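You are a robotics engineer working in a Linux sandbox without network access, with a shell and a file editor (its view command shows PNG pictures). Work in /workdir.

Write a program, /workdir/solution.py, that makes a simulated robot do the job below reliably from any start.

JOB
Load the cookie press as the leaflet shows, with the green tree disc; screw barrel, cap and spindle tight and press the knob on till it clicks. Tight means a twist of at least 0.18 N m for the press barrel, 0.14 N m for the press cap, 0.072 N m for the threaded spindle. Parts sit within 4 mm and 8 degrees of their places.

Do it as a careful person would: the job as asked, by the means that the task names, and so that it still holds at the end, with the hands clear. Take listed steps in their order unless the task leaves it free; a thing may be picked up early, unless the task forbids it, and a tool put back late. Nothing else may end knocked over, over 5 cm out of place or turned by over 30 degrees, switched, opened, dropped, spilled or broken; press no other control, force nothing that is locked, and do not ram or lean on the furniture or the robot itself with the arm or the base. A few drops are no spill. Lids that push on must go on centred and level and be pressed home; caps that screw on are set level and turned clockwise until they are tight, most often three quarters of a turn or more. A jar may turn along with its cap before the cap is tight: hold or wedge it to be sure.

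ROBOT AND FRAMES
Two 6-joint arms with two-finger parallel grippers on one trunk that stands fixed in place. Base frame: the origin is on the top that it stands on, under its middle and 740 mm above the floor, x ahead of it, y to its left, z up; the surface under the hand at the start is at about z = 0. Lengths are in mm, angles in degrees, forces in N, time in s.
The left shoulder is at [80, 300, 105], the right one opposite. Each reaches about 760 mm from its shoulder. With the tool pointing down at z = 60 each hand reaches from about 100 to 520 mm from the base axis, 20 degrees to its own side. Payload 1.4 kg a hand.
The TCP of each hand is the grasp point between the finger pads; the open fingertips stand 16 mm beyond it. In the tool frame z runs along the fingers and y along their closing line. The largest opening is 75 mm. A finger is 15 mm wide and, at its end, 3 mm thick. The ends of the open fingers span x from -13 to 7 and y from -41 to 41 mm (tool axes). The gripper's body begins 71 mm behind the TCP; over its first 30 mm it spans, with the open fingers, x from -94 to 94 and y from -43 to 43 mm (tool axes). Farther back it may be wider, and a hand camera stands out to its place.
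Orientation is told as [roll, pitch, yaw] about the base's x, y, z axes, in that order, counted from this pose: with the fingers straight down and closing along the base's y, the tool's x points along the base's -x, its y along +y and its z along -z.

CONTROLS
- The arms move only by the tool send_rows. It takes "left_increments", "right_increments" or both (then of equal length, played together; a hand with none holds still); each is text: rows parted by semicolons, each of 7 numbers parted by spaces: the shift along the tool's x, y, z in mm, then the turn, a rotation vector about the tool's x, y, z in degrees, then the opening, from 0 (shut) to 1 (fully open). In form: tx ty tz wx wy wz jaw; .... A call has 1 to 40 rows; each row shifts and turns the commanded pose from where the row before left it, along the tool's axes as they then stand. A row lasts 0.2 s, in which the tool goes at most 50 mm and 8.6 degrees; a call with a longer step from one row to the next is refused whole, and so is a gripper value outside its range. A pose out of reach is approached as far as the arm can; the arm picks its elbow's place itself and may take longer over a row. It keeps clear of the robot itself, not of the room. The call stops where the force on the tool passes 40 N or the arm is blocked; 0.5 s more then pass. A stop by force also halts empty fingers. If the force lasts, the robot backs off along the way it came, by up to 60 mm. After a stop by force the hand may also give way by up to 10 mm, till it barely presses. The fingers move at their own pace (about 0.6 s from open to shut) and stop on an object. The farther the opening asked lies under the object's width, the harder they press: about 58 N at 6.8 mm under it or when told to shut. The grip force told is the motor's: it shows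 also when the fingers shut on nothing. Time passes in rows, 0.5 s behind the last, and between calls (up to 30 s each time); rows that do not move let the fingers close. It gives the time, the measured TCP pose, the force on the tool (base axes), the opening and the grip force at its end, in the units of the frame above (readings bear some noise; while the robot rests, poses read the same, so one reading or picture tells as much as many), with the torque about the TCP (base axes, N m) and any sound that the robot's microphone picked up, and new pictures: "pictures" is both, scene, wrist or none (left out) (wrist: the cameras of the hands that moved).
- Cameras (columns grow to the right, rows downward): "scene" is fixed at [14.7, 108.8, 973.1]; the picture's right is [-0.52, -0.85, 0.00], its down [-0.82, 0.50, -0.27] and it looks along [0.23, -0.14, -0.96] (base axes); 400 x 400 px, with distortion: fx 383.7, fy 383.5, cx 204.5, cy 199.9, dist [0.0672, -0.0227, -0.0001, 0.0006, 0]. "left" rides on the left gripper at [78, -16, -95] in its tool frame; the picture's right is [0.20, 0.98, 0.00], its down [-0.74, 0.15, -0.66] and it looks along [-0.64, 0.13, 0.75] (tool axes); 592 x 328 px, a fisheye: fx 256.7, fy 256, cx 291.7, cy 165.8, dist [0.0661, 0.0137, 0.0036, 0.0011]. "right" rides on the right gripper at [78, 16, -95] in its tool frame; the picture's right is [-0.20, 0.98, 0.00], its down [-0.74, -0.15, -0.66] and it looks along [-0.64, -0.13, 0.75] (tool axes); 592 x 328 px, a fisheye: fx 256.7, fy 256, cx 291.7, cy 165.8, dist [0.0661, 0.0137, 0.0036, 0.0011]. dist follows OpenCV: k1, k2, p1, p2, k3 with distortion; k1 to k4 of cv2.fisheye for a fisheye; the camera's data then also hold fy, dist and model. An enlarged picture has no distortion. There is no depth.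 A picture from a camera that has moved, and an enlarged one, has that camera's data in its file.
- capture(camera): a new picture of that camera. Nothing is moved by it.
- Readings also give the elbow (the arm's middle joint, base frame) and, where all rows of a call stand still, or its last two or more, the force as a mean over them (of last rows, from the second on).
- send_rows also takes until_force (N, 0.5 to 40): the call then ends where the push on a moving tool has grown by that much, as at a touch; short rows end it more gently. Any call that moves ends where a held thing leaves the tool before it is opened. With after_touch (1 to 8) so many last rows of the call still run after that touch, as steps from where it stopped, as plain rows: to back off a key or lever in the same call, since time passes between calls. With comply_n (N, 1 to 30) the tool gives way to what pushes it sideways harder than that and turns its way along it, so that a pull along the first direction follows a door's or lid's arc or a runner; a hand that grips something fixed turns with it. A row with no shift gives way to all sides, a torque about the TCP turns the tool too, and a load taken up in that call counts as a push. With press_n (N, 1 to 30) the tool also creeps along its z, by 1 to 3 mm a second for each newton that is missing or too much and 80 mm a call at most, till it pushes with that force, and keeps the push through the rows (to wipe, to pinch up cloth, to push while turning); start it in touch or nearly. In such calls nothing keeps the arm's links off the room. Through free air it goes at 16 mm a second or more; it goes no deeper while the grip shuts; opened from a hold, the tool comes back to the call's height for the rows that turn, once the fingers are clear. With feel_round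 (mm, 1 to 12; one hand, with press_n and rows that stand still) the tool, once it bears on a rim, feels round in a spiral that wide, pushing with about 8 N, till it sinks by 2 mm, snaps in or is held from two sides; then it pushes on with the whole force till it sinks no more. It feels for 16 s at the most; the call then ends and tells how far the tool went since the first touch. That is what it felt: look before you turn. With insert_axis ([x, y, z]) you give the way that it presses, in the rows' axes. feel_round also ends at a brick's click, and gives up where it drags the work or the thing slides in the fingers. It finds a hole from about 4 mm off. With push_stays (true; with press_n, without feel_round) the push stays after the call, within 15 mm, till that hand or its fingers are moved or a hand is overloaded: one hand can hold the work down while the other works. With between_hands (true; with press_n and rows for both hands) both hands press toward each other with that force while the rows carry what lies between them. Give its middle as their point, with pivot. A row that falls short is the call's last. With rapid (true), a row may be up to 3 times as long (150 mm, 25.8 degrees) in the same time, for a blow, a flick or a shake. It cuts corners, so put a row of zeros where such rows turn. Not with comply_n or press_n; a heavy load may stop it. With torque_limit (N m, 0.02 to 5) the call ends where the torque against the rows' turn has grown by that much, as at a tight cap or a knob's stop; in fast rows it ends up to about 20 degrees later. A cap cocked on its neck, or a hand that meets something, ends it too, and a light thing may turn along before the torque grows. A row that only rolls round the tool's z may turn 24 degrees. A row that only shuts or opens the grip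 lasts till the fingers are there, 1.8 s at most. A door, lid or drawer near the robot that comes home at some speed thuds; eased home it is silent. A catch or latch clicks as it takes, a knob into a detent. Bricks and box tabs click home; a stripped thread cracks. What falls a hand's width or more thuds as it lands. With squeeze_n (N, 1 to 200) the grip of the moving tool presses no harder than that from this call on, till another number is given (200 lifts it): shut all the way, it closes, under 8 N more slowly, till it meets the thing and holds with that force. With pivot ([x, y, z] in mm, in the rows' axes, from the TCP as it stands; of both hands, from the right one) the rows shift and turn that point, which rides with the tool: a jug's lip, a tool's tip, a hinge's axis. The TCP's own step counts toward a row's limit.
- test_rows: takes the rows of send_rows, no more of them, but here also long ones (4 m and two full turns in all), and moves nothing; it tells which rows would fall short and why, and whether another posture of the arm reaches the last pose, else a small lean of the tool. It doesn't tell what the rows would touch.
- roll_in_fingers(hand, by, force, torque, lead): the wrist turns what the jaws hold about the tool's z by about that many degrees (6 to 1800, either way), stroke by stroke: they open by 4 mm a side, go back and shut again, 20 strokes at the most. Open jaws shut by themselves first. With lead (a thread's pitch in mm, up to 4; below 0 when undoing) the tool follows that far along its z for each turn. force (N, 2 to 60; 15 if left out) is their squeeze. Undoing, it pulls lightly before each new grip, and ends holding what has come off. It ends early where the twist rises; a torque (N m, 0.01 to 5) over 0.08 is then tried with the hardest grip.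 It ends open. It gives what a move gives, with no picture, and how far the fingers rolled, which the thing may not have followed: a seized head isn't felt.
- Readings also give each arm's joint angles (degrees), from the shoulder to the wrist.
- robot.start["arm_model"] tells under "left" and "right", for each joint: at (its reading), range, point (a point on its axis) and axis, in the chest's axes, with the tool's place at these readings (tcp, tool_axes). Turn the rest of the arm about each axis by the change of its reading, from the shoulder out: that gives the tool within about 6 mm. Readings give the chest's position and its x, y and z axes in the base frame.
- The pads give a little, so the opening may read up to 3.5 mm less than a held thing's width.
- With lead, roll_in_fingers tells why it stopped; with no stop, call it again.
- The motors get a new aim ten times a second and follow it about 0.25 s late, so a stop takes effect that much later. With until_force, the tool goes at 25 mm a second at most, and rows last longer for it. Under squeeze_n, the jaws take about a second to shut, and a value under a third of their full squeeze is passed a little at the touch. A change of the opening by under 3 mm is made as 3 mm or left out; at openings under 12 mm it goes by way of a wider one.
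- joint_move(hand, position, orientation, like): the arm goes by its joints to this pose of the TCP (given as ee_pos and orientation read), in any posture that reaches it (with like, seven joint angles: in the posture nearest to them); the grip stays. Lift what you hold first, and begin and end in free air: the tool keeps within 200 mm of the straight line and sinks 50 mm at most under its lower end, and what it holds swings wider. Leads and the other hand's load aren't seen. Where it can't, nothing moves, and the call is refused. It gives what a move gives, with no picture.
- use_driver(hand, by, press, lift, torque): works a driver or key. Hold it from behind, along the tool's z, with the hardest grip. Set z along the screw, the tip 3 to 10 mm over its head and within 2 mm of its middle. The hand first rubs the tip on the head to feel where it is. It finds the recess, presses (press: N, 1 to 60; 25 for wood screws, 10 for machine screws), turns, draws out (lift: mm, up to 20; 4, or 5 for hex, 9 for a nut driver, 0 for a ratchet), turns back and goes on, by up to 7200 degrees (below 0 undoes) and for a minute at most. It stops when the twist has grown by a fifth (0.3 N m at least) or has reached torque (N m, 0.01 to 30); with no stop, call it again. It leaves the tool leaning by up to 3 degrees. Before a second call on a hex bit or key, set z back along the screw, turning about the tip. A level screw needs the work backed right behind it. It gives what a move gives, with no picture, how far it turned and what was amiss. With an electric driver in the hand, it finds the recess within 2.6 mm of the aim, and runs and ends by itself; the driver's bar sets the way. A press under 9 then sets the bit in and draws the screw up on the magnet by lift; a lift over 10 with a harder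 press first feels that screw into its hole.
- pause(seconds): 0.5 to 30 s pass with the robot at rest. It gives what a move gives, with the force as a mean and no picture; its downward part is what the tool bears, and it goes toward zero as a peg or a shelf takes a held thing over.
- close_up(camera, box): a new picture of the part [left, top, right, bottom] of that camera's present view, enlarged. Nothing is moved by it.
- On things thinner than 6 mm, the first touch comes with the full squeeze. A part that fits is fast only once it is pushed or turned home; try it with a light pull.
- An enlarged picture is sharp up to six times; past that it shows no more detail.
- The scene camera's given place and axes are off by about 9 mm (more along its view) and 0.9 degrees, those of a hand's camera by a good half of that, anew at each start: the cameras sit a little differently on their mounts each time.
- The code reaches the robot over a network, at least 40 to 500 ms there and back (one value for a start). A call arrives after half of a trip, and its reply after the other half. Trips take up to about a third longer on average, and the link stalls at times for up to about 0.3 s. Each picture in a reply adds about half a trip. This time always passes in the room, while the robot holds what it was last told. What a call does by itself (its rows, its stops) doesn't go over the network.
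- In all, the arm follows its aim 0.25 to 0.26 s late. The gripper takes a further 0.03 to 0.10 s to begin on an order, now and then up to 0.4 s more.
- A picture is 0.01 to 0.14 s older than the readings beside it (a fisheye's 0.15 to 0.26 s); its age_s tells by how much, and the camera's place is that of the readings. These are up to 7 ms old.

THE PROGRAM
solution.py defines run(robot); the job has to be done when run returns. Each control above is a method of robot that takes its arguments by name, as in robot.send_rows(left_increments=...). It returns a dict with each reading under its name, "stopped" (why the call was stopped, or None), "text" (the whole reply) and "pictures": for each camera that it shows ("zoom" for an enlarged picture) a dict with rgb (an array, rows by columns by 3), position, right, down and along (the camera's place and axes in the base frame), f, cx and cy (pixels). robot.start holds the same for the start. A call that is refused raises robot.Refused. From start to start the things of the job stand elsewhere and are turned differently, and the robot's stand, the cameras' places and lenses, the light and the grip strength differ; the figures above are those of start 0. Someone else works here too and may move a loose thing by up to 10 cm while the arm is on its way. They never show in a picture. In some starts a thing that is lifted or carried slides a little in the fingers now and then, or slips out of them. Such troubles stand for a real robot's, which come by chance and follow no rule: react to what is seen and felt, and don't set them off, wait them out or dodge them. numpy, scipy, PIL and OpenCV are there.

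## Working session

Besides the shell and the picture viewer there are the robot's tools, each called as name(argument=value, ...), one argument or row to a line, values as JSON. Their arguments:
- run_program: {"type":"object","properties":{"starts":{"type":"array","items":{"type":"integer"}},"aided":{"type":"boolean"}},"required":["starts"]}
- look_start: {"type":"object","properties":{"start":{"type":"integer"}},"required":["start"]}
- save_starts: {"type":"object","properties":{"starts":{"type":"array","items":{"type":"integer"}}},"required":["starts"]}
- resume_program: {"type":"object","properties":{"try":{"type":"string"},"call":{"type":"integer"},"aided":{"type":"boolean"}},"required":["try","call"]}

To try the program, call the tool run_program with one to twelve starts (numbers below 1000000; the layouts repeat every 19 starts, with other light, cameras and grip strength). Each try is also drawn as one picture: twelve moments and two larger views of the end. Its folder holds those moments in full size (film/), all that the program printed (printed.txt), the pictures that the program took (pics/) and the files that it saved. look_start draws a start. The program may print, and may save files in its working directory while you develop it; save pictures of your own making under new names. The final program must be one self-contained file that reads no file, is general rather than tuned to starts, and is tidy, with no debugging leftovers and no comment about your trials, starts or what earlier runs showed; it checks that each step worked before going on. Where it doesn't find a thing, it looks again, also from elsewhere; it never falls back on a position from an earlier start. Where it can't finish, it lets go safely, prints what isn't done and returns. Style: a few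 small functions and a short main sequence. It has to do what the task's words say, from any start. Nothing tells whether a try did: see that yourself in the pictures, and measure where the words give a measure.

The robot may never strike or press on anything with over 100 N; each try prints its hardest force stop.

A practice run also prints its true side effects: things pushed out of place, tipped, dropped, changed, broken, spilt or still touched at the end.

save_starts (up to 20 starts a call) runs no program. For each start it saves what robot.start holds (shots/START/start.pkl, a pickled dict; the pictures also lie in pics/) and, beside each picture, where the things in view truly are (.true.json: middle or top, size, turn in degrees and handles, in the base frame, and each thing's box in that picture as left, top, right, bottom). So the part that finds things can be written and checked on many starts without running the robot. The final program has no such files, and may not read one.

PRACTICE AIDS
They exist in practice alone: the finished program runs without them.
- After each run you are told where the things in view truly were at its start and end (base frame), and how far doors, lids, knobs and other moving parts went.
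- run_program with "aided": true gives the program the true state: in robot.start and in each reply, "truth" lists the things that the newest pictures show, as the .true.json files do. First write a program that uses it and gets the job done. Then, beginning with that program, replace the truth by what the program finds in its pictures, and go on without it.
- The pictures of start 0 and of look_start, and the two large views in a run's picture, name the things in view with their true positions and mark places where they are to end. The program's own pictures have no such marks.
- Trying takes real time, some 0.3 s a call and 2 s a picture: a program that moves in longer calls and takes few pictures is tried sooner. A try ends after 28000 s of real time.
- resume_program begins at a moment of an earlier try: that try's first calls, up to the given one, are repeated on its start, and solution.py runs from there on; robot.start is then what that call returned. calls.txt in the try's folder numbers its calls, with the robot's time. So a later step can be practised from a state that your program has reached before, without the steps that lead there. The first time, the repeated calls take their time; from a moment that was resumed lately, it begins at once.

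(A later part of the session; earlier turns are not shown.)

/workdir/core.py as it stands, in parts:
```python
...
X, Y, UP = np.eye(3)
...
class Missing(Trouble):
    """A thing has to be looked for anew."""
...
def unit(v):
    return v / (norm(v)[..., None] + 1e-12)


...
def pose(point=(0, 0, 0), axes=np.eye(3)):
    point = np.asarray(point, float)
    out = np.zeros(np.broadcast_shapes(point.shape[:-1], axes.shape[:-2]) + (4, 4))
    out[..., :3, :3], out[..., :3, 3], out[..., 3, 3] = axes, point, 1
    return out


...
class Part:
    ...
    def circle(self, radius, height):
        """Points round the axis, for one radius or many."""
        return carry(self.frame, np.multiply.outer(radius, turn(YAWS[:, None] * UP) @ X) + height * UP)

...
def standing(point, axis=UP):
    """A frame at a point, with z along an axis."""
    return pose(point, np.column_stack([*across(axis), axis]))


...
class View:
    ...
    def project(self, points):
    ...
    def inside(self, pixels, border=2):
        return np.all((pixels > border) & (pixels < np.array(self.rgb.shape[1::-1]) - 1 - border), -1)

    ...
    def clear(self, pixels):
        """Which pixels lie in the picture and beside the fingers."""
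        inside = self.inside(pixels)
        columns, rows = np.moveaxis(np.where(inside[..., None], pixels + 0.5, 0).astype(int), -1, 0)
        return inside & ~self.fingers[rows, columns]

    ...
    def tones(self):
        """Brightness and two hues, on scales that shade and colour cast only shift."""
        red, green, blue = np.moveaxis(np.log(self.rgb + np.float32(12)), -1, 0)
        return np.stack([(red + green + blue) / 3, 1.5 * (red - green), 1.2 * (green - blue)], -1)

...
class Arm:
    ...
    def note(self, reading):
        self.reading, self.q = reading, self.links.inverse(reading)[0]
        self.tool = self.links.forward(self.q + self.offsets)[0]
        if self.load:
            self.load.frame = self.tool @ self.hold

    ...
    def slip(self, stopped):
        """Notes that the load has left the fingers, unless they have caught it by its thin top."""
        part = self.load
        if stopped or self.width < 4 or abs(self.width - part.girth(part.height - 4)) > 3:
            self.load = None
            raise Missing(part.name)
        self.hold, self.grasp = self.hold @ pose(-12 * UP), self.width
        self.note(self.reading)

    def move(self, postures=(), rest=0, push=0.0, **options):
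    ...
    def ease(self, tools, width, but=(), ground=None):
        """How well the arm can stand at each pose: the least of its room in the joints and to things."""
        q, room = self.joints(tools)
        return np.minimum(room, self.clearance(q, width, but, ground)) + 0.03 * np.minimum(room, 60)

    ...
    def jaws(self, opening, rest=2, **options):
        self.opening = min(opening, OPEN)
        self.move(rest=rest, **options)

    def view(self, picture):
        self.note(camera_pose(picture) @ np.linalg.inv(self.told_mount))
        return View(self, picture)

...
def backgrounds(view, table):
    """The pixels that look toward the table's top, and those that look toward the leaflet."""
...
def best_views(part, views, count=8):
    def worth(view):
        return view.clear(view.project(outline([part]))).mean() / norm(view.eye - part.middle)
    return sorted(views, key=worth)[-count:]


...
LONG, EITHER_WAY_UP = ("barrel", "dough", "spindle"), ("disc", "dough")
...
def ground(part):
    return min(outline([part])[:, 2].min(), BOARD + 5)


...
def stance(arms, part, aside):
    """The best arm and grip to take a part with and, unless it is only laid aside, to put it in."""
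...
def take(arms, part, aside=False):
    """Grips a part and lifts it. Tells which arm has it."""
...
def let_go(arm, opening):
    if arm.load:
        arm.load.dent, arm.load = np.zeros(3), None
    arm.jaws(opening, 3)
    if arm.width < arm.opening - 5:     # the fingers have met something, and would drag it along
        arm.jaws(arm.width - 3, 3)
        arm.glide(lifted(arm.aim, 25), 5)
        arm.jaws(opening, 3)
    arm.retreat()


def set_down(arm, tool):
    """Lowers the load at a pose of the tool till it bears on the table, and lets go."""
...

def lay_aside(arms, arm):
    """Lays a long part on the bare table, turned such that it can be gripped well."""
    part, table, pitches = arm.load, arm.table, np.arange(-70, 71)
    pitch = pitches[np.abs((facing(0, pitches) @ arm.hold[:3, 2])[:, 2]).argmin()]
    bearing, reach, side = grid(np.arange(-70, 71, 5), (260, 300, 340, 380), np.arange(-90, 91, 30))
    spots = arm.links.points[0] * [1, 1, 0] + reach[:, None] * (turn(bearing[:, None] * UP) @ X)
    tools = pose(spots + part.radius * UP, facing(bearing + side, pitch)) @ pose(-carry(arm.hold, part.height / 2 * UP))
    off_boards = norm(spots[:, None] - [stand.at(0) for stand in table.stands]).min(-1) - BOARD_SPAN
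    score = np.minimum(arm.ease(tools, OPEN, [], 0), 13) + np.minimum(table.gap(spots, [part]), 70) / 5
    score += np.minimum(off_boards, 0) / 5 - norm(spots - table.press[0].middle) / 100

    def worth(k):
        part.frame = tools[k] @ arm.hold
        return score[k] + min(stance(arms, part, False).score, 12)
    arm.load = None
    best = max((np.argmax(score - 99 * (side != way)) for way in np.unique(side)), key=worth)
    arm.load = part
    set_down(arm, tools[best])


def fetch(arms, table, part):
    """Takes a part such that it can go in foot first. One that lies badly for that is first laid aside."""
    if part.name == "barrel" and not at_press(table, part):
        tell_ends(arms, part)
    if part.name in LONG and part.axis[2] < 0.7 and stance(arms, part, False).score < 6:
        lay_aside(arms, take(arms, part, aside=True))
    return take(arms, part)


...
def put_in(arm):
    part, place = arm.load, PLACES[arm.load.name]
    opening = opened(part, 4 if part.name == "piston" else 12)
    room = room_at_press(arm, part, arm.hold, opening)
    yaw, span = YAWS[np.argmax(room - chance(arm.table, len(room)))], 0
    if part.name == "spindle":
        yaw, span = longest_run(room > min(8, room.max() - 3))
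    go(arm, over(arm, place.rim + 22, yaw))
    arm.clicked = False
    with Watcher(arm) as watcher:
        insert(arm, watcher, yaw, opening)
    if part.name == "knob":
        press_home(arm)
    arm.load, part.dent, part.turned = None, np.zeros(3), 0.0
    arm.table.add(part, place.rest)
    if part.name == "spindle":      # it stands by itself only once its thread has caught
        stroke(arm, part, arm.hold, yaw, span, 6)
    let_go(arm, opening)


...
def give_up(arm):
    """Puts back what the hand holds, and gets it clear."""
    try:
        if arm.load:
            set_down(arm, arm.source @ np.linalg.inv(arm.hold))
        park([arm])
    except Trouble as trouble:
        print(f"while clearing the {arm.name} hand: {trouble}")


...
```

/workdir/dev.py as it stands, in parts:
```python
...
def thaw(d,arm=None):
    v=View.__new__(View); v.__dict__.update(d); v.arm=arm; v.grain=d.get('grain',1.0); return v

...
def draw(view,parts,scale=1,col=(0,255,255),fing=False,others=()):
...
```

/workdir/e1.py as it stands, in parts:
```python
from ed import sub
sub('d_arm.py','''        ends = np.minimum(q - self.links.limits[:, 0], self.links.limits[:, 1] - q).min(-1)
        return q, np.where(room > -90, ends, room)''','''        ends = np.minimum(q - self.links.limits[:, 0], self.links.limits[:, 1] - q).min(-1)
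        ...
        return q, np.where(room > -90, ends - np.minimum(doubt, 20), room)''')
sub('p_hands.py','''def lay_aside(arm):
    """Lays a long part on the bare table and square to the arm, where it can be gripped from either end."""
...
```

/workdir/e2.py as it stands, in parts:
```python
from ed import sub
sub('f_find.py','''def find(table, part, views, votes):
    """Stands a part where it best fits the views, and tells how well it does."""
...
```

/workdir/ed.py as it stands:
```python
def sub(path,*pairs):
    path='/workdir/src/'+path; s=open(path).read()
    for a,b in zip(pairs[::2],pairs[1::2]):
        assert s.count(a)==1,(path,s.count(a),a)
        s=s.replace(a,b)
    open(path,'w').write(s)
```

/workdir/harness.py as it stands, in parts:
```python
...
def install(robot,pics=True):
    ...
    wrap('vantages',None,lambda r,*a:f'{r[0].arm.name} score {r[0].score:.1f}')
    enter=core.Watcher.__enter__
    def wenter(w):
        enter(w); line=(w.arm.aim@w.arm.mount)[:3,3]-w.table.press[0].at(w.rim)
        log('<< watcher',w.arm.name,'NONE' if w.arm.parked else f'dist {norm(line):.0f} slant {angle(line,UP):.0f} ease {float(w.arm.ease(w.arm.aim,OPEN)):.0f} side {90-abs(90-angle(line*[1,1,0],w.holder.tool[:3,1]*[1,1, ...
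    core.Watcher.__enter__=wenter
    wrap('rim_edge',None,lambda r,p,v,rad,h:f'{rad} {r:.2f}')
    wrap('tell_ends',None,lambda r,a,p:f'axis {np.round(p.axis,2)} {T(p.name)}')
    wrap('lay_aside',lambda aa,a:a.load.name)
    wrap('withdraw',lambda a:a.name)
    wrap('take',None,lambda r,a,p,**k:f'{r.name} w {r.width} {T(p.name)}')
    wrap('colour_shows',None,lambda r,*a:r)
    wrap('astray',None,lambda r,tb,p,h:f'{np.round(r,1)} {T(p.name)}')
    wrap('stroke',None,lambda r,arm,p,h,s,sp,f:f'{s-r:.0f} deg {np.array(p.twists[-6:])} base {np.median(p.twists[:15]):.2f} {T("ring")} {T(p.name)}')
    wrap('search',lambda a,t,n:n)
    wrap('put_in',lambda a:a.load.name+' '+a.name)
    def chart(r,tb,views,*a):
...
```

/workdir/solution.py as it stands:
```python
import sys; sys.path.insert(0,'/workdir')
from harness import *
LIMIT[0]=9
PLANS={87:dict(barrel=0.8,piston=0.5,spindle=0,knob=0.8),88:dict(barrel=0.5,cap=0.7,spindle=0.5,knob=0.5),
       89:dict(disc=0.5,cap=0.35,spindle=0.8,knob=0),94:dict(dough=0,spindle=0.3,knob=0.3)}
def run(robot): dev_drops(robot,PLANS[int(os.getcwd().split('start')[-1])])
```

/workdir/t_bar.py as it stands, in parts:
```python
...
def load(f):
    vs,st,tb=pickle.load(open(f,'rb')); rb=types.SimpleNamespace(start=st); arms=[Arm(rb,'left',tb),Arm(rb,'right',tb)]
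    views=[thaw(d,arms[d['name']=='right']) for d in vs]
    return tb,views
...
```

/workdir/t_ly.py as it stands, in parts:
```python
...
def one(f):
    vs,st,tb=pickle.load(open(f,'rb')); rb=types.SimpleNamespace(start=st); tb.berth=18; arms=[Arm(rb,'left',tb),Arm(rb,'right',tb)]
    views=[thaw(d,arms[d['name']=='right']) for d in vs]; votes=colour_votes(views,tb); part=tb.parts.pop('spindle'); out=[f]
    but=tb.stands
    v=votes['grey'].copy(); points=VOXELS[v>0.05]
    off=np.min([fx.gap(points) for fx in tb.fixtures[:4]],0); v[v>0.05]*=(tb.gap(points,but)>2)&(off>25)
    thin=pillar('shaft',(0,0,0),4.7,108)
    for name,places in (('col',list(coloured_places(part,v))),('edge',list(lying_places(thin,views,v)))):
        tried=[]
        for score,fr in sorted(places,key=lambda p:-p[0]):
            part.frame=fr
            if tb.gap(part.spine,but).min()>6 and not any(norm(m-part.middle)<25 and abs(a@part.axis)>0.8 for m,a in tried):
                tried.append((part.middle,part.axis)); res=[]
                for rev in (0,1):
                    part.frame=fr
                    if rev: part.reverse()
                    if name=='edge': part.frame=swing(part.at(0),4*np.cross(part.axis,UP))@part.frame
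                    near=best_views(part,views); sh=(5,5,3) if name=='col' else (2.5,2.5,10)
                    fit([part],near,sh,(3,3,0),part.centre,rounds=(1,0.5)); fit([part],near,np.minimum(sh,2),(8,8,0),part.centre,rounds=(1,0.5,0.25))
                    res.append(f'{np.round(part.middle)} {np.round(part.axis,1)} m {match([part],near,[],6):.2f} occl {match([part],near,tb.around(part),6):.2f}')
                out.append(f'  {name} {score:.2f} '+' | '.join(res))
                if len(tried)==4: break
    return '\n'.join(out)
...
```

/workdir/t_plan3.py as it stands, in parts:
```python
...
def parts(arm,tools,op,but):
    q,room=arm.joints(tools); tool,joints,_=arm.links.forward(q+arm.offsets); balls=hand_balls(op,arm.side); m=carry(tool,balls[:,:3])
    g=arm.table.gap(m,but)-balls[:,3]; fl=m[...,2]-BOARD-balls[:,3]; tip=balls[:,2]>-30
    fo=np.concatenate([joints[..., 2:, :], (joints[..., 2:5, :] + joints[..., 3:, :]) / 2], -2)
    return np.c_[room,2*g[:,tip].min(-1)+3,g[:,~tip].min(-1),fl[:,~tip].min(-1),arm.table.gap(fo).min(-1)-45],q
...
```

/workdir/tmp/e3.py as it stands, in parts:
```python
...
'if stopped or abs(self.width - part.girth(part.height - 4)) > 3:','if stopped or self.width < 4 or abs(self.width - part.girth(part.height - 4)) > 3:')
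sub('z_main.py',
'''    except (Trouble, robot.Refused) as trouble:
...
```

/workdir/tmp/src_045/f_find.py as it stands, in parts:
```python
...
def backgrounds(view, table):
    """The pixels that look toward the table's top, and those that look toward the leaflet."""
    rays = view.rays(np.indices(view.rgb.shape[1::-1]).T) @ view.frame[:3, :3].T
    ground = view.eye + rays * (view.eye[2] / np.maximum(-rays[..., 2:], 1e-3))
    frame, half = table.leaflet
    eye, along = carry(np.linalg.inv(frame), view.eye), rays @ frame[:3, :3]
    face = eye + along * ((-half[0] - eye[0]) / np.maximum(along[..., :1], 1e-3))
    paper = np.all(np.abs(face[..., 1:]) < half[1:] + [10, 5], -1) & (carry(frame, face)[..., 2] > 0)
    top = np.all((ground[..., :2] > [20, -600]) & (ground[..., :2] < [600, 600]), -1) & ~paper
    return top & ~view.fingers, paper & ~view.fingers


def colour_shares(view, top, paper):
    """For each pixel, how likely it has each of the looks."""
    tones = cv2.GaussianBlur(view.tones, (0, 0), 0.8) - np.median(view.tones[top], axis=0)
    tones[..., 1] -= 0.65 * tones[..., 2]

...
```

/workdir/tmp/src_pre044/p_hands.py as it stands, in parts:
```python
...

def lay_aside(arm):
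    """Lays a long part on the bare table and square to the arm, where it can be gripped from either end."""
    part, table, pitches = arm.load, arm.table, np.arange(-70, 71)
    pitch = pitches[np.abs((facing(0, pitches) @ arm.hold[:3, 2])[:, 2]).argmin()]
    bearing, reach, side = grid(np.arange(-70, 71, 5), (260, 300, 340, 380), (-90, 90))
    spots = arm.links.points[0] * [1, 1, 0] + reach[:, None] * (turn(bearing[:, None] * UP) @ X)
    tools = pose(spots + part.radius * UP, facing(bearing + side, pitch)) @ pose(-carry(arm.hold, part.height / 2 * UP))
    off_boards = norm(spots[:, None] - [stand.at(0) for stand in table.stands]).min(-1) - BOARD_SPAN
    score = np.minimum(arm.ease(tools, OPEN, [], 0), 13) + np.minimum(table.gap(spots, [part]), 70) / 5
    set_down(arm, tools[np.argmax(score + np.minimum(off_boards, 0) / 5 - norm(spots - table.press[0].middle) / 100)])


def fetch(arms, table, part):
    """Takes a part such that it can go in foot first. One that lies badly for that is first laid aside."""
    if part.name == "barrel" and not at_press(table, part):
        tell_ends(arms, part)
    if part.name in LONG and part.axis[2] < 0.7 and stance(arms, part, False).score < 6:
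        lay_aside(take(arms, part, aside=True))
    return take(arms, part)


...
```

```bash
cd /workdir; export OMP_NUM_THREADS=1; cp -r src tmp/src_051; python - <<'E'
from ed import sub
sub('f_find.py','''    top = np.all((ground[..., :2] > [20, -600]) & (ground[..., :2] < [600, 600]), -1) & ~paper
''','''    top = np.all((ground[..., :2] > [20, -600]) & (ground[..., :2] < [600, 600]), -1) & ~paper
    for fixture in table.fixtures:
        rim = fixture.circle(fixture.radius + 20, 0)
        for height in range(0, int(fixture.height) + 40, 10):
            pixels = view.project(rim + height * UP)
            if view.inside(pixels).any():
                top = cv2.fillPoly(top.astype(np.uint8), [pixels.astype(np.int32)], 0) > 0
''')
E
sh build.sh; sed -i 's/if len(tried)==4/if len(tried)==(5 if name=="col" else 0)/; s/for name,places in .*/for name,places in (("col",list(coloured_places(part,v))),):/' t_ly.py; time python t_ly.py runs/051_start88/survey{599,700,745}.pkl runs/044_start66/survey{514,551}.pkl runs/051_start87/survey866.pkl; grep -a "MOVED spindle\|search" runs/044_start66/log.txt | tail; grep -a "spindle" runs/044_start66/log.txt | tail -4 | cut -c1-300
```

```text
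runs/051_start88/survey599.pkl
  col 0.39 [293. -95.  10.] [ 0.2  1.  -0. ] m 0.12 occl 0.12 | [291. -95.  14.] [-0.2 -1.  -0. ] m 0.11 occl 0.11
  col 0.27 [304. -28.  17.] [-0.1 -1.  -0.2] m 0.11 occl 0.11 | [301. -31.  15.] [0.1 1.  0.1] m 0.12 occl 0.11
  col 0.24 [315. -90.  11.] [-0.4  0.9 -0.1] m 0.09 occl 0.09 | [313. -91.  14.] [ 0.4 -0.9  0. ] m 0.10 occl 0.10
  col 0.24 [331. -52.  10.] [-1.  -0.3  0. ] m 0.09 occl 0.09 | [331. -48.  19.] [1.  0.3 0.1] m 0.10 occl 0.10
  col 0.24 [269. -42.  18.] [ 0.7 -0.7  0. ] m 0.10 occl 0.10 | [272. -36.  21.] [-0.7  0.7  0. ] m 0.10 occl 0.10
runs/051_start88/survey700.pkl
  col 0.21 [334. 214.  20.] [-0.1 -1.   0.1] m 0.07 occl 0.07 | [335. 214.  19.] [0.2 1.  0. ] m 0.07 occl 0.07
  col 0.20 [243. -93.  17.] [-1. -0. -0.] m 0.09 occl 0.09 | [240. -92.  12.] [ 1. -0. -0.] m 0.11 occl 0.11
  col 0.20 [309. -93.  14.] [-1. -0. -0.] m 0.11 occl 0.11 | [312. -91.  20.] [ 1.  -0.   0.1] m 0.10 occl 0.10
  col 0.20 [ 303. -118.   15.] [-0.6  0.8 -0.2] m 0.11 occl 0.11 | [ 303. -118.   17.] [ 0.7 -0.7  0. ] m 0.11 occl 0.11
  col 0.19 [297. -68.  14.] [-0.7 -0.7 -0.1] m 0.09 occl 0.09 | [301. -68.  16.] [0.7 0.7 0. ] m 0.09 occl 0.09
runs/051_start88/survey745.pkl
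  col 0.24 [329. 219.  12.] [-0.3 -0.9  0.2] m 0.09 occl 0.09 | [337. 221.  18.] [0.1 1.  0. ] m 0.07 occl 0.07
  col 0.21 [ 115. -170.   15.] [-0.7 -0.7  0.1] m 0.08 occl 0.08 | [ 115. -171.   10.] [0.7 0.7 0.1] m 0.09 occl 0.08
  col 0.21 [  81. -173.   18.] [ 0.  -1.  -0.2] m 0.12 occl 0.12 | [  77. -174.   13.] [-0.2  0.9  0.2] m 0.09 occl 0.09
  col 0.21 [ 100. -225.   18.] [-0.5  0.9  0.1] m 0.09 occl 0.09 | [  99. -223.   17.] [ 0.4 -0.9  0.1] m 0.09 occl 0.09
  col 0.21 [ 304. -117.   17.] [-0.6  0.7 -0.2] m 0.11 occl 0.10 | [ 307. -118.   12.] [ 0.7 -0.7  0. ] m 0.10 occl 0.10
runs/044_start66/survey514.pkl
  col 0.22 [307. 267.  15.] [ 0.1 -1.  -0.1] m 0.08 occl 0.08 | [306. 277.  16.] [-0.1  1.   0.1] m 0.10 occl 0.10
  col 0.21 [231. 249.  14.] [0.1 1.  0. ] m 0.09 occl 0.09 | [231. 247.  12.] [ 0.1 -1.   0.1] m 0.11 occl 0.11
  col 0.19 [264. 272.  22.] [-0.8  0.6  0. ] m 0.05 occl 0.05 | [271. 269.  29.] [ 0.9 -0.5  0.1] m 0.05 occl 0.05
  col 0.18 [265. 298.   9.] [-1.  -0.1 -0.1] m 0.10 occl 0.10 | [266. 307.  14.] [ 1.   0.1 -0. ] m 0.14 occl 0.14
  col 0.18 [260. 228.  16.] [ 1.   0.2 -0.1] m 0.10 occl 0.10 | [254. 228.  13.] [-1.  -0.1  0. ] m 0.11 occl 0.11
runs/044_start66/survey551.pkl
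  col 0.23 [308. 266.  19.] [ 0.  -1.   0.2] m 0.08 occl 0.08 | [308. 278.  14.] [-0.1  1.   0.1] m 0.08 occl 0.08
  col 0.22 [270. 228.   5.] [-1.  -0.  -0.1] m 0.12 occl 0.12 | [278. 224.  19.] [ 1.  0. -0.] m 0.12 occl 0.12
  col 0.22 [135. -86.   5.] [-0.9  0.3  0.1] m 0.12 occl 0.12 | [135. -87.   6.] [ 0.9 -0.3 -0.1] m 0.10 occl 0.09
  col 0.21 [232. 262.   9.] [ 0.2 -1.  -0.1] m 0.12 occl 0.12 | [230. 263.  13.] [-0.  1. -0.] m 0.13 occl 0.13
  col 0.20 [266. 267.  21.] [ 0.7 -0.7 -0.2] m 0.05 occl 0.05 | [260. 267.  18.] [-0.7  0.7  0.1] m 0.05 occl 0.05
runs/051_start87/survey866.pkl
  col 0.24 [372. 195.  22.] [-0. -1.  0.] m 0.05 occl 0.05 | [374. 201.  20.] [0. 1. 0.] m 0.05 occl 0.05
  col 0.21 [316. 158.  17.] [ 1. -0.  0.] m 0.07 occl 0.07 | [318. 157.  17.] [-1.  0. -0.] m 0.07 occl 0.07
  col 0.21 [377. 139.  13.] [-0.4  0.9 -0. ] m 0.05 occl 0.05 | [378. 148.  20.] [ 0.4 -0.9 -0.2] m 0.04 occl 0.04
  col 0.21 [296. 188.  16.] [ 0.2  1.  -0.1] m 0.08 occl 0.08 | [291. 192.  14.] [-0.2 -1.  -0. ] m 0.06 occl 0.06
  col 0.21 [369. 173.  22.] [-0.2  1.   0.1] m 0.04 occl 0.04 | [374. 175.  22.] [ 0.1 -1.  -0.1] m 0.04 occl 0.04
>> search 478 spindle
>> search 517 spindle
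  fit f553_215_spindle find_near FAILED [0.18, 0.23] at [  94.7 -194.9   13.6] moved [0. 0. 0.] tilt 17.7 by 0.0 | T [133. -94.  13.] t92 y63
  fit f553_216_spindle find_near FAILED [0.19, 0.26] at [  78.7 -204.1   12.9] moved [0. 0. 0.] tilt 15.0 by 0.0 | T [133. -94.  13.] t92 y63
  fit f553_217_spindle find_near FAILED [0.18, 0.24] at [  78.7 -222.6   13.8] moved [0. 0. 0.] tilt 18.4 by 0.0 | T [133. -94.  13.] t92 y63
!! spindle: the spindle is not where it should be
real	1m8.152s
user	1m53.026s
sys	0m1.458s
```

```bash
cd /workdir; export OMP_NUM_THREADS=1; cat > t_ly2.py <<'E'
from off import *
cases=[('051_start88/survey599',(292,-91,12),(0.22,0.97,0)),('051_start88/survey700',(240,-92,8),(1,0,0)),('044_start66/survey551',(134,-90,10),(-0.9,0.3,0.05)),('051_start88/survey42',None,None),('051_start87/survey38',None,None),('044_start66/survey37',None,None),('045_start80/survey*',None,None),('045_start83/survey*',None,None)]
ims=[]
for f,c,a in cases:
    f=sorted(glob.glob(f'runs/{f}.pkl'))[0]
    vs,st,tb=pickle.load(open(f,'rb')); rb=types.SimpleNamespace(start=st); tb.berth=18; arms=[Arm(rb,'left',tb),Arm(rb,'right',tb)]
    views=[thaw(d,arms[d['name']=='right']) for d in vs]; p=tb.parts['spindle']
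    if c: a=unit(np.array(a,float)); p.frame=standing(np.array(c)-54*a,a)
    out=[]; row=[]
    for v in best_views(p,views,6):
        top,paper=backgrounds(v,tb); t=cv2.GaussianBlur(v.tones,(0,0),0.8)-np.median(v.tones[top],axis=0); t[...,1]-=0.65*t[...,2]
        pts=p.at(np.linspace(40,100,20)[:,None]); px=v.project(pts); ok=v.clear(px)
        m=np.rint(v.project(p.middle)).astype(int); im=cv2.getRectSubPix(draw(v,[]) if 0 else v.rgb[...,::-1].copy(),(110,110),tuple(map(float,m))); row.append(im)
        if ok.sum()>8:
            cc,rr=np.rint(px[ok]).astype(int).T; out.append(np.round(np.median(t[rr,cc],0),2))
    ims.append(np.hstack(row)); print(f,*out)
cv2.imwrite('tmp/m.png',cv2.resize(np.vstack(ims),None,fx=1.4,fy=1.4))
E
python t_ly2.py
```

```text
runs/051_start88/survey599.pkl [ 0.02  0.   -0.28] [ 0.26 -0.02 -0.32] [-0.29  0.02 -0.24] [ 0.28 -0.01 -0.32] [-0.24  0.01 -0.24] [-0.1   0.01 -0.27]
runs/051_start88/survey700.pkl [-0.23  0.03  0.03] [-0.22  0.03  0.  ] [-0.41  0.01 -0.01] [-0.21  0.02  0.02] [-0.56  0.04 -0.13] [-0.45  0.03 -0.16]
runs/044_start66/survey551.pkl [-0.49  0.03 -0.03] [-0.52  0.02 -0.06]
runs/051_start88/survey42.pkl [-0.48  0.06 -0.12] [-0.6   0.02 -0.1 ] [-0.46  0.01 -0.16] [-0.53  0.04 -0.17] [-0.58  0.05 -0.13] [-0.19  0.01 -0.27]
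runs/051_start87/survey38.pkl [-0.42  0.01 -0.07] [-0.41  0.02 -0.16] [-0.56  0.05 -0.12] [-0.56  0.04 -0.12] [-0.59  0.03 -0.16] [-0.54  0.02 -0.  ]
runs/044_start66/survey37.pkl [-0.46  0.02 -0.13] [-0.65  0.03 -0.08] [-0.5   0.01 -0.09] [-0.5   0.04 -0.15] [-0.55  0.01 -0.15] [-0.45  0.02 -0.06]
runs/045_start80/survey39.pkl [-0.35  0.03 -0.14] [-0.4   0.02 -0.1 ] [-0.42  0.03 -0.14] [-0.59  0.02 -0.13] [-0.63  0.04 -0.19] [-0.45  0.02 -0.05]
runs/045_start83/survey150.pkl [-0.53  0.03 -0.03] [-0.45  0.03 -0.12] [-0.52  0.04 -0.18] [-0.67  0.06 -0.12] [-0.67  0.03 -0.09] [-0.22  0.04 -0.12]
```

View /workdir/tmp/m.png

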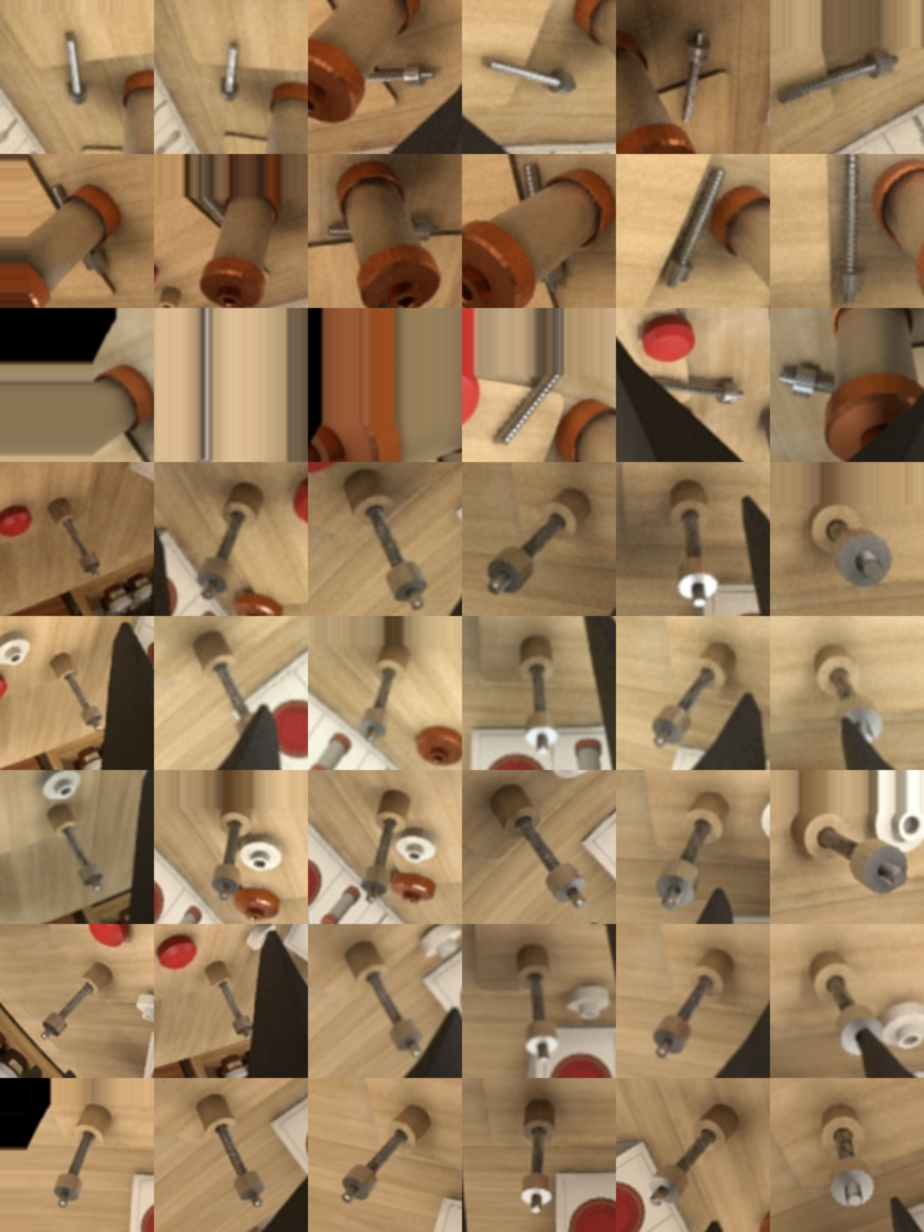

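```bash
cd /workdir; export OMP_NUM_THREADS=1; cp tmp/src_051/f_find.py src/f_find.py; python - <<'E'
from ed import sub
sub('d_arm.py','''            self.load = None
            raise Missing(part.name)
        self.hold, self.grasp = self.hold @ pose(-12 * UP), self.width
        self.note(self.reading)
''','''            self.unload()
            raise Missing(part.name)
        self.hold, self.grasp = self.hold @ pose(-12 * UP), self.width
        self.note(self.reading)

    def unload(self):
        if self.load:
            self.load.dent, self.load = np.zeros(3), None
''')
sub('p_hands.py','''    if arm.load:
        arm.load.dent, arm.load = np.zeros(3), None
    arm.jaws(opening, 3)''','''    arm.unload()
    arm.jaws(opening, 3)''',
'''    arm.load, part.dent, part.turned = None, np.zeros(3), 0.0
''','''    arm.unload()
    part.turned = 0.0
''',
'def lay_aside(arms, arm):','def lay_aside(arm):',
'min(stance(arms, part, False).score, 12)','min(stance([arm, arm.other], part, False).score, 12)',
'lay_aside(arms, take(arms, part, aside=True))','lay_aside(take(arms, part, aside=True))')
sub('z_main.py','''    """Puts back what the hand holds, and gets it clear."""
    try:
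        if arm.load:
            set_down(arm, arm.source @ np.linalg.inv(arm.hold))
''','''    """Puts back what the hand holds, or else aside, and gets the hand clear."""
    try:
        if arm.load:
            tool = arm.source @ np.linalg.inv(arm.hold)
            if arm.load.name in LONG and arm.ease(tool, arm.width, arm.table.stands, 0) < 0:
                lay_aside(arm)
            else:
                set_down(arm, tool)
''')
E
sed -i "s/wrap('lay_aside',lambda aa,a:a.load.name)/wrap('lay_aside',lambda a:a.load.name)/" harness.py; grep -n "lay_aside" *.py | grep -v core; sh build.sh; (python dry.py 3 1 | tail -5) & (python dry.py 18 1 | tail -5); wait; python -m pyflakes core.py 2>&1 | head
```

```text
e1.py:6:sub('p_hands.py','''def lay_aside(arm):
e1.py:11:''','''def lay_aside(arms, arm):
e1.py:26:''','lay_aside(take(arms, part, aside=True))','lay_aside(arms, take(arms, part, aside=True))',
harness.py:52:    wrap('lay_aside',lambda a:a.load.name)
The barrel is tight: it took 0.00 N m.
The cap is tight: it took 0.00 N m.
The spindle is tight: it took 0.00 N m.
The press is loaded, tight and has its knob on.
18 622 calls 1093 s cpu 45 views 16 l16.0/12 r14.5/-55 r14.5/-55 l15.5/28 r11.8/12 r15.5/12 r15.9/30 r10.1/28 | r12:150 r12:150 l36:90 | r l258/53/22/31 r244/74/14/44 l322/65/26/18 l325/65/26/18 l299/65/23/30 l285/77/21/18
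The barrel is tight: it took 0.00 N m.
The cap is tight: it took 0.00 N m.
The spindle is tight: it took 0.00 N m.
The press is loaded, tight and has its knob on.
3 642 calls 1104 s cpu 49 views 16 l16.0/12 r14.5/-55 r14.5/-55 r12.5/125 r12.5/125 r15.8/12 r15.5/12 r16.0/30 r14.3/35 | r12:150 r12:150 r30:84 | r264/69/22/5 l258/53/21/12 l247/68/25/6 l322/66/26/0 l275/66/26/6 l300/65/26/36 l277/68/21/6
python3.13: No module named pyflakes
```

```bash
cd /workdir; cp core.py solution.py; cp -r src tmp/src_052; wc solution.py
```

```text
 1841 11123 89009 solution.py
```

run_program(
  starts=[77,78,85,86,90,91,92,93,98,113],
  aided=false,
)

```text
start 77: the program ran to its end; ended at 1780 s after 696 calls; force stops 0; side effects: none; picture: runs/052_start77/film.png
truly, at the start (base frame, mm): press nose ring middle [236.0, -147.0, 11.0], turned -95.0 degrees; tree disc middle [242.0, 67.0, 23.0], turned -107.0 degrees; chilled dough log middle [310.0, 46.0, 47.0], turned 158.0 degrees; piston middle [243.0, -265.0, 19.0], turned -104.0 degrees; press barrel middle [339.0, -31.0, 31.0], turned 178.0 degrees; press cap middle [349.0, -204.0, 21.0], turned 95.0 degrees; threaded spindle middle [344.0, -347.0, 62.0], turned -88.0 degrees; press knob middle [258.0, -345.0, 18.0], turned -172.0 degrees; parts board middle [292.0, -298.0, 18.0], turned -88.0 degrees; leaflet middle [539.0, -123.0, 133.0], turned -90.0 degrees; star disc middle [259.0, 127.0, 23.0], turned -107.0 degrees; disc board middle [295.0, 52.0, 11.0], turned -107.0 degrees; cross disc middle [224.0, 8.0, 23.0], turned -107.0 degrees
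truly, at the end (base frame, mm): press nose ring middle [220.0, -149.0, 11.0], turned 12.0 degrees; tree disc middle [220.0, -149.0, 11.0], turned -55.0 degrees; chilled dough log middle [221.0, -150.0, 52.0], turned 52.0 degrees; piston middle [220.0, -148.0, 103.0], turned -87.0 degrees; press barrel middle [220.0, -149.0, 65.0], turned 101.0 degrees; press cap middle [220.0, -149.0, 119.0], turned -67.0 degrees; threaded spindle middle [220.0, -149.0, 166.0], turned -79.0 degrees; press knob middle [220.0, -149.0, 218.0], turned -70.0 degrees; parts board middle [292.0, -298.0, 18.0], turned -88.0 degrees; star disc middle [259.0, 127.0, 23.0], turned -107.0 degrees
The barrel is tight: it took 0.25 N m.
The cap is tight: it took 0.28 N m.
The spindle is tight: it took 0.12 N m.
The press is loaded, tight and has its knob on.

start 78: the program ran to its end; ended at 1631 s after 660 calls; force stops 0; side effects: none; picture: runs/052_start78/film.png
truly, at the start (base frame, mm): press nose ring middle [235.0, -29.0, 11.0], turned -80.0 degrees; tree disc middle [235.0, 160.0, 23.0], turned -90.0 degrees; chilled dough log middle [335.0, 205.0, 47.0], turned -90.0 degrees; piston middle [186.0, -138.0, 19.0], turned 134.0 degrees; press barrel middle [351.0, 135.0, 32.0], turned 89.0 degrees; press cap middle [356.0, -181.0, 21.0], turned -130.0 degrees; threaded spindle middle [327.0, -247.0, 62.0], turned -89.0 degrees; press knob middle [245.0, -216.0, 18.0], turned -45.0 degrees; parts board middle [275.0, -198.0, 18.0], turned -89.0 degrees; star disc middle [235.0, 222.0, 23.0], turned -90.0 degrees; disc board middle [290.0, 160.0, 11.0], turned -90.0 degrees; cross disc middle [235.0, 98.0, 23.0], turned -90.0 degrees; leaflet middle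 [534.0, -17.0, 133.0], turned -94.0 degrees
truly, at the end (base frame, mm): press nose ring middle [227.0, -52.0, 11.0], turned 160.0 degrees; press barrel middle [227.0, -52.0, 65.0], turned 24.0 degrees; press cap middle [227.0, -52.0, 119.0], turned -13.0 degrees; threaded spindle middle [227.0, -52.0, 166.0], turned -109.0 degrees; press knob middle [227.0, -52.0, 218.0], turned 29.0 degrees; star disc middle [235.0, 222.0, 23.0], turned -90.0 degrees; parts board middle [275.0, -198.0, 18.0], turned -89.0 degrees; disc board middle [290.0, 160.0, 11.0], turned -90.0 degrees; cross disc middle [235.0, 98.0, 23.0], turned -90.0 degrees
The barrel is tight: it took 0.26 N m.
The cap is tight: it took 0.27 N m.
The spindle is tight: it took 0.17 N m.
knob: the knob is not where it should be
The press is loaded, tight and has its knob on.

start 85: the program ran to its end; ended at 1695 s after 678 calls; force stops 0; side effects: none; picture: runs/052_start85/film.png
truly, at the start (base frame, mm): press nose ring middle [195.0, 18.0, 11.0], turned -109.0 degrees; tree disc middle [179.0, 210.0, 23.0], turned -88.0 degrees; chilled dough log middle [296.0, 227.0, 47.0], turned 63.0 degrees; piston middle [290.0, -140.0, 19.0], turned -76.0 degrees; press barrel middle [267.0, 150.0, 32.0], turned 123.0 degrees; press cap middle [327.0, -52.0, 18.0], turned -114.0 degrees; threaded spindle middle [290.0, -200.0, 62.0], turned -90.0 degrees; press knob middle [157.0, -159.0, 18.0], turned 84.0 degrees; disc board middle [234.0, 212.0, 11.0], turned -88.0 degrees; star disc middle [177.0, 272.0, 23.0], turned -88.0 degrees; cross disc middle [181.0, 148.0, 23.0], turned -88.0 degrees; parts board middle [240.0, -150.0, 18.0], turned -90.0 degrees; leaflet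 middle [489.0, 26.0, 133.0], turned -86.0 degrees
truly, at the end (base frame, mm): press nose ring middle [155.0, -23.0, 11.0], turned 13.0 degrees; tree disc middle [156.0, -24.0, 11.0], turned 64.0 degrees; chilled dough log middle [154.0, -23.0, 52.0], turned -133.0 degrees; piston middle [155.0, -23.0, 103.0], turned 151.0 degrees; press barrel middle [155.0, -23.0, 65.0], turned -41.0 degrees; press cap middle [155.0, -23.0, 119.0], turned -18.0 degrees; threaded spindle middle [155.0, -23.0, 166.0], turned -64.0 degrees; press knob middle [155.0, -23.0, 218.0], turned 79.0 degrees; star disc middle [177.0, 272.0, 23.0], turned -88.0 degrees; disc board middle [234.0, 212.0, 11.0], turned -88.0 degrees; cross disc middle [181.0, 148.0, 23.0], turned -88.0 degrees; parts board middle [240.0, -151.0, 18.0], turned -90.0 degrees
The barrel is tight: it took 0.23 N m.
The cap is tight: it took 0.26 N m.
The spindle is tight: it took 0.15 N m.
The press is loaded, tight and has its knob on.

start 86: the program ran to its end; ended at 2060 s after 748 calls; force stops 0; side effects: none; picture: runs/052_start86/film.png
truly, at the start (base frame, mm): press nose ring middle [236.0, -84.0, 11.0], turned -110.0 degrees; tree disc middle [233.0, 106.0, 23.0], turned -87.0 degrees; chilled dough log middle [330.0, 156.0, 47.0], turned -87.0 degrees; piston middle [262.0, -239.0, 19.0], turned -51.0 degrees; press barrel middle [350.0, 79.0, 32.0], turned -127.0 degrees; press cap middle [348.0, -233.0, 21.0], turned 38.0 degrees; threaded spindle middle [341.0, -299.0, 62.0], turned -86.0 degrees; press knob middle [197.0, -299.0, 18.0], turned 110.0 degrees; parts board middle [288.0, -253.0, 18.0], turned -86.0 degrees; leaflet middle [536.0, -138.0, 133.0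], turned -94.0 degrees; star disc middle [230.0, 168.0, 23.0], turned -87.0 degrees; disc board middle [288.0, 109.0, 11.0], turned -87.0 degrees; cross disc middle [236.0, 44.0, 23.0], turned -87.0 degrees
truly, at the end (base frame, mm): press nose ring middle [235.0, -81.0, 11.0], turned 165.0 degrees; chilled dough log middle [235.0, -81.0, 52.0], turned -92.0 degrees; press barrel middle [235.0, -81.0, 65.0], turned 157.0 degrees; press cap middle [235.0, -81.0, 119.0], turned 172.0 degrees; threaded spindle middle [235.0, -81.0, 166.0], turned -61.0 degrees; press knob middle [235.0, -81.0, 218.0], turned -106.0 degrees; star disc middle [196.0, 276.0, 1.0], turned -77.0 degrees; parts board middle [288.0, -253.0, 18.0], turned -86.0 degrees
The barrel is tight: it took 0.30 N m.
dough: the dough is not where it should be
dough: the dough is not where it should be
The cap is tight: it took 0.21 N m.
The spindle is tight: it took 0.14 N m.
The press is loaded, tight and has its knob on.

start 90: the program ran to its end; ended at 1686 s after 679 calls; force stops 0; side effects: none; picture: runs/052_start90/film.png
truly, at the start (base frame, mm): press nose ring middle [214.0, 57.0, 11.0], turned -101.0 degrees; tree disc middle [185.0, 210.0, 23.0], turned -90.0 degrees; chilled dough log middle [319.0, 171.0, 47.0], turned -111.0 degrees; piston middle [168.0, -160.0, 19.0], turned -23.0 degrees; press barrel middle [249.0, 183.0, 32.0], turned -86.0 degrees; press cap middle [302.0, -74.0, 21.0], turned 6.0 degrees; threaded spindle middle [290.0, -200.0, 62.0], turned -90.0 degrees; press knob middle [333.0, -252.0, 17.0], turned 11.0 degrees; leaflet middle [489.0, 98.0, 133.0], turned -95.0 degrees; disc board middle [240.0, 210.0, 11.0],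 turned -90.0 degrees; star disc middle [185.0, 272.0, 23.0], turned -90.0 degrees; parts board middle [240.0, -150.0, 18.0], turned -90.0 degrees; cross disc middle [185.0, 148.0, 23.0], turned -90.0 degrees
truly, at the end (base frame, mm): press nose ring middle [207.0, 11.0, 11.0], turned 54.0 degrees; tree disc middle [208.0, 11.0, 11.0], turned -7.0 degrees; chilled dough log middle [206.0, 11.0, 52.0], turned 76.0 degrees; piston middle [206.0, 11.0, 103.0], turned -97.0 degrees; press barrel middle [207.0, 11.0, 65.0], turned -82.0 degrees; press cap middle [207.0, 11.0, 119.0], turned 13.0 degrees; threaded spindle middle [207.0, 11.0, 166.0], turned -31.0 degrees; press knob middle [207.0, 11.0, 218.0], turned 0.0 degrees; star disc middle [185.0, 272.0, 23.0], turned -90.0 degrees; disc board middle [240.0, 210.0, 11.0], turned -90.0 degrees; cross disc middle [185.0, 148.0, 23.0], turned -90.0 degrees; parts board middle [240.0, -150.0, 18.0], turned -90.0 degrees
barrel: the barrel is not where it should be
The barrel is tight: it took 0.28 N m.
The cap is tight: it took 0.22 N m.
The spindle is tight: it took 0.12 N m.
The press is loaded, tight and has its knob on.

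start 91: the program ran to its end; ended at 1631 s after 662 calls; force stops 0; side effects: none; picture: runs/052_start91/film.png
truly, at the start (base frame, mm): press nose ring middle [236.0, -54.0, 11.0], turned -83.0 degrees; tree disc middle [224.0, 101.0, 23.0], turned -88.0 degrees; chilled dough log middle [366.0, 132.0, 47.0], turned 79.0 degrees; piston middle [355.0, -244.0, 19.0], turned 95.0 degrees; press barrel middle [335.0, 46.0, 31.0], turned 154.0 degrees; press cap middle [333.0, -145.0, 20.0], turned -91.0 degrees; threaded spindle middle [340.0, -300.0, 62.0], turned -90.0 degrees; press knob middle [198.0, -280.0, 18.0], turned 71.0 degrees; parts board middle [290.0, -250.0, 18.0], turned -90.0 degrees; star disc middle [221.0, 163.0, 23.0], turned -88.0 degrees; disc board middle [279.0, 103.0, 11.0], turned -88.0 degrees; leaflet middle [548.0, -20.0, 133.0], turned -93.0 degrees; cross disc middle [226.0, 39.0, 23.0], turned -88.0 degrees
truly, at the end (base frame, mm): press nose ring middle [219.0, -79.0, 11.0], turned 144.0 degrees; tree disc middle [219.0, -78.0, 11.0], turned 109.0 degrees; chilled dough log middle [217.0, -78.0, 52.0], turned -111.0 degrees; piston middle [218.0, -78.0, 103.0], turned -11.0 degrees; press barrel middle [219.0, -79.0, 65.0], turned -11.0 degrees; press cap middle [219.0, -79.0, 119.0], turned -38.0 degrees; threaded spindle middle [219.0, -79.0, 166.0], turned -116.0 degrees; press knob middle [219.0, -79.0, 218.0], turned 36.0 degrees; parts board middle [290.0, -250.0, 18.0], turned -90.0 degrees; star disc middle [221.0, 163.0, 23.0], turned -88.0 degrees; disc board middle [279.0, 103.0, 11.0], turned -88.0 degrees
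The barrel is tight: it took 0.23 N m.
The cap is tight: it took 0.27 N m.
The spindle is tight: it took 0.14 N m.
The press is loaded, tight and has its knob on.

start 92: the program ran to its end; ended at 2121 s after 780 calls; force stops 0; side effects: none; picture: runs/052_start92/film.png
truly, at the start (base frame, mm): press nose ring middle [263.0, -30.0, 11.0], turned -75.0 degrees; tree disc middle [235.0, 160.0, 23.0], turned -90.0 degrees; chilled dough log middle [369.0, 206.0, 47.0], turned -113.0 degrees; piston middle [340.0, -105.0, 19.0], turned -162.0 degrees; press barrel middle [312.0, 117.0, 32.0], turned 146.0 degrees; press cap middle [389.0, -182.0, 20.0], turned 104.0 degrees; threaded spindle middle [340.0, -250.0, 62.0], turned -90.0 degrees; press knob middle [243.0, -232.0, 18.0], turned 8.0 degrees; parts board middle [290.0, -200.0, 18.0], turned -90.0 degrees; star disc middle [235.0, 222.0, 23.0], turned -90.0 degrees; disc board middle [290.0, 160.0, 11.0], turned -90.0 degrees; leaflet middle [541.0, -76.0, 133.0], turned -89.0 degrees; cross disc middle [235.0, 98.0, 23.0], turned -90.0 degrees
truly, at the end (base frame, mm): press nose ring middle [240.0, -62.0, 11.0], turned 21.0 degrees; press barrel middle [240.0, -62.0, 65.0], turned 72.0 degrees; press cap middle [240.0, -62.0, 119.0], turned -116.0 degrees; threaded spindle middle [240.0, -62.0, 166.0], turned -91.0 degrees; press knob middle [240.0, -62.0, 218.0], turned 115.0 degrees; star disc middle [235.0, 222.0, 23.0], turned -90.0 degrees; parts board middle [290.0, -200.0, 18.0], turned -90.0 degrees; disc board middle [290.0, 160.0, 11.0], turned -90.0 degrees; cross disc middle [235.0, 98.0, 23.0], turned -89.0 degrees
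The barrel is tight: it took 0.26 N m.
The cap is tight: it took 0.24 N m.
The spindle is tight: it took 0.18 N m.
knob: the knob is not where it should be
The press is loaded, tight and has its knob on.

start 93: the program ran to its end; ended at 1613 s after 663 calls; force stops 0; side effects: none; picture: runs/052_start93/film.png
truly, at the start (base frame, mm): press nose ring middle [178.0, 18.0, 11.0], turned -71.0 degrees; tree disc middle [193.0, 235.0, 23.0], turned -108.0 degrees; chilled dough log middle [326.0, 219.0, 47.0], turned -175.0 degrees; piston middle [190.0, -100.0, 19.0], turned -90.0 degrees; press barrel middle [242.0, 142.0, 32.0], turned 116.0 degrees; press cap middle [277.0, -69.0, 21.0], turned 81.0 degrees; threaded spindle middle [290.0, -200.0, 62.0], turned -90.0 degrees; press knob middle [165.0, -171.0, 18.0], turned 96.0 degrees; leaflet middle [485.0, 99.0, 133.0], turned -89.0 degrees; star disc middle [212.0, 294.0, 23.0], turned -108.0 degrees; disc board middle [245.0, 218.0, 11.0], turned -108.0 degrees; parts board middle [240.0, -150.0, 18.0], turned -90.0 degrees; cross disc middle [174.0, 176.0, 23.0], turned -108.0 degrees
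truly, at the end (base frame, mm): press nose ring middle [163.0, -9.0, 11.0], turned 171.0 degrees; tree disc middle [163.0, -8.0, 11.0], turned 56.0 degrees; chilled dough log middle [163.0, -9.0, 52.0], turned -7.0 degrees; piston middle [163.0, -9.0, 103.0], turned -113.0 degrees; press barrel middle [163.0, -9.0, 65.0], turned -27.0 degrees; press cap middle [163.0, -9.0, 119.0], turned -123.0 degrees; threaded spindle middle [163.0, -9.0, 166.0], turned -110.0 degrees; press knob middle [163.0, -9.0, 218.0], turned 55.0 degrees; star disc middle [212.0, 294.0, 23.0], turned -108.0 degrees; disc board middle [245.0, 218.0, 11.0], turned -108.0 degrees; cross disc middle [174.0, 176.0, 23.0], turned -108.0 degrees; parts board middle [240.0, -150.0, 18.0], turned -90.0 degrees
The barrel is tight: it took 0.27 N m.
The cap is tight: it took 0.20 N m.
The spindle is tight: it took 0.12 N m.
The press is loaded, tight and has its knob on.

start 98: the program ran to its end; ended at 1646 s after 656 calls; force stops 0; side effects: none; picture: runs/052_start98/film.png
truly, at the start (base frame, mm): press nose ring middle [257.0, -38.0, 11.0], turned -100.0 degrees; tree disc middle [235.0, 160.0, 23.0], turned -90.0 degrees; chilled dough log middle [457.0, 194.0, 19.0], turned -97.0 degrees; piston middle [261.0, -146.0, 19.0], turned 110.0 degrees; press barrel middle [329.0, 90.0, 32.0], turned 157.0 degrees; press cap middle [352.0, -150.0, 21.0], turned 178.0 degrees; threaded spindle middle [340.0, -241.0, 62.0], turned -91.0 degrees; press knob middle [213.0, -238.0, 18.0], turned -111.0 degrees; parts board middle [290.0, -190.0, 18.0], turned -91.0 degrees; star disc middle [235.0, 222.0, 23.0], turned -90.0 degrees; disc board middle [290.0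, 160.0, 11.0], turned -90.0 degrees; leaflet middle [544.0, -62.0, 133.0], turned -89.0 degrees; cross disc middle [235.0, 98.0, 23.0], turned -90.0 degrees
truly, at the end (base frame, mm): press nose ring middle [259.0, -49.0, 11.0], turned 167.0 degrees; tree disc middle [259.0, -49.0, 11.0], turned 87.0 degrees; chilled dough log middle [258.0, -51.0, 52.0], turned 76.0 degrees; piston middle [258.0, -50.0, 103.0], turned 127.0 degrees; press barrel middle [259.0, -49.0, 65.0], turned -122.0 degrees; press cap middle [259.0, -49.0, 119.0], turned 22.0 degrees; threaded spindle middle [259.0, -49.0, 166.0], turned -69.0 degrees; press knob middle [259.0, -49.0, 218.0], turned -147.0 degrees; star disc middle [235.0, 222.0, 23.0], turned -90.0 degrees; parts board middle [290.0, -190.0, 18.0], turned -91.0 degrees; disc board middle [290.0, 160.0, 11.0], turned -90.0 degrees; cross disc middle [235.0, 98.0, 23.0], turned -90.0 degrees
The barrel is tight: it took 0.30 N m.
dough: the dough has swung in the fingers
The cap is tight: it took 0.28 N m.
The spindle is tight: it took 0.18 N m.
The press is loaded, tight and has its knob on.

start 113: the program ran to its end; ended at 1920 s after 680 calls; force stops 0; side effects: none; picture: runs/052_start113/film.png
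truly, at the start (base frame, mm): press nose ring middle [200.0, -79.0, 11.0], turned -67.0 degrees; tree disc middle [184.0, 101.0, 23.0], turned -87.0 degrees; chilled dough log middle [315.0, 141.0, 47.0], turned -4.0 degrees; press barrel middle [305.0, -1.0, 30.0], turned -160.0 degrees; press cap middle [300.0, -187.0, 21.0], turned -166.0 degrees; threaded spindle middle [290.0, -300.0, 62.0], turned -90.0 degrees; press knob middle [190.0, -300.0, 18.0], turned -90.0 degrees; parts board middle [240.0, -250.0, 18.0], turned -90.0 degrees; star disc middle [181.0, 163.0, 23.0], turned -87.0 degrees; disc board middle [239.0, 103.0, 11.0], turned -87.0 degrees; leaflet middle [489.0, -8.0, 133.0], turned -86.0 degrees; cross disc middle [187.0, 39.0, 23.0], turned -87.0 degrees; chip cookie middle [807.0, -200.0, 119.0], turned -83.0 degrees; cherry cookie middle [800.0, -110.0, 119.0], turned -78.0 degrees
truly, at the end (base frame, mm): press nose ring middle [200.0, -77.0, 11.0], turned 160.0 degrees; tree disc middle [200.0, -77.0, 11.0], turned 105.0 degrees; chilled dough log middle [200.0, -79.0, 52.0], turned 174.0 degrees; piston middle [200.0, -78.0, 103.0], turned -54.0 degrees; press barrel middle [200.0, -77.0, 65.0], turned -10.0 degrees; press cap middle [200.0, -77.0, 119.0], turned -27.0 degrees; threaded spindle middle [200.0, -77.0, 166.0], turned -110.0 degrees; press knob middle [200.0, -77.0, 218.0], turned 47.0 degrees; parts board middle [240.0, -250.0, 18.0], turned -90.0 degrees; star disc middle [181.0, 163.0, 23.0], turned -87.0 degrees; disc board middle [239.0, 104.0, 11.0], turned -87.0 degrees
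The barrel is tight: it took 0.26 N m.
The cap is tight: it took 0.20 N m.
The spindle is tight: it took 0.20 N m.
The press is loaded, tight and has its knob on.
```

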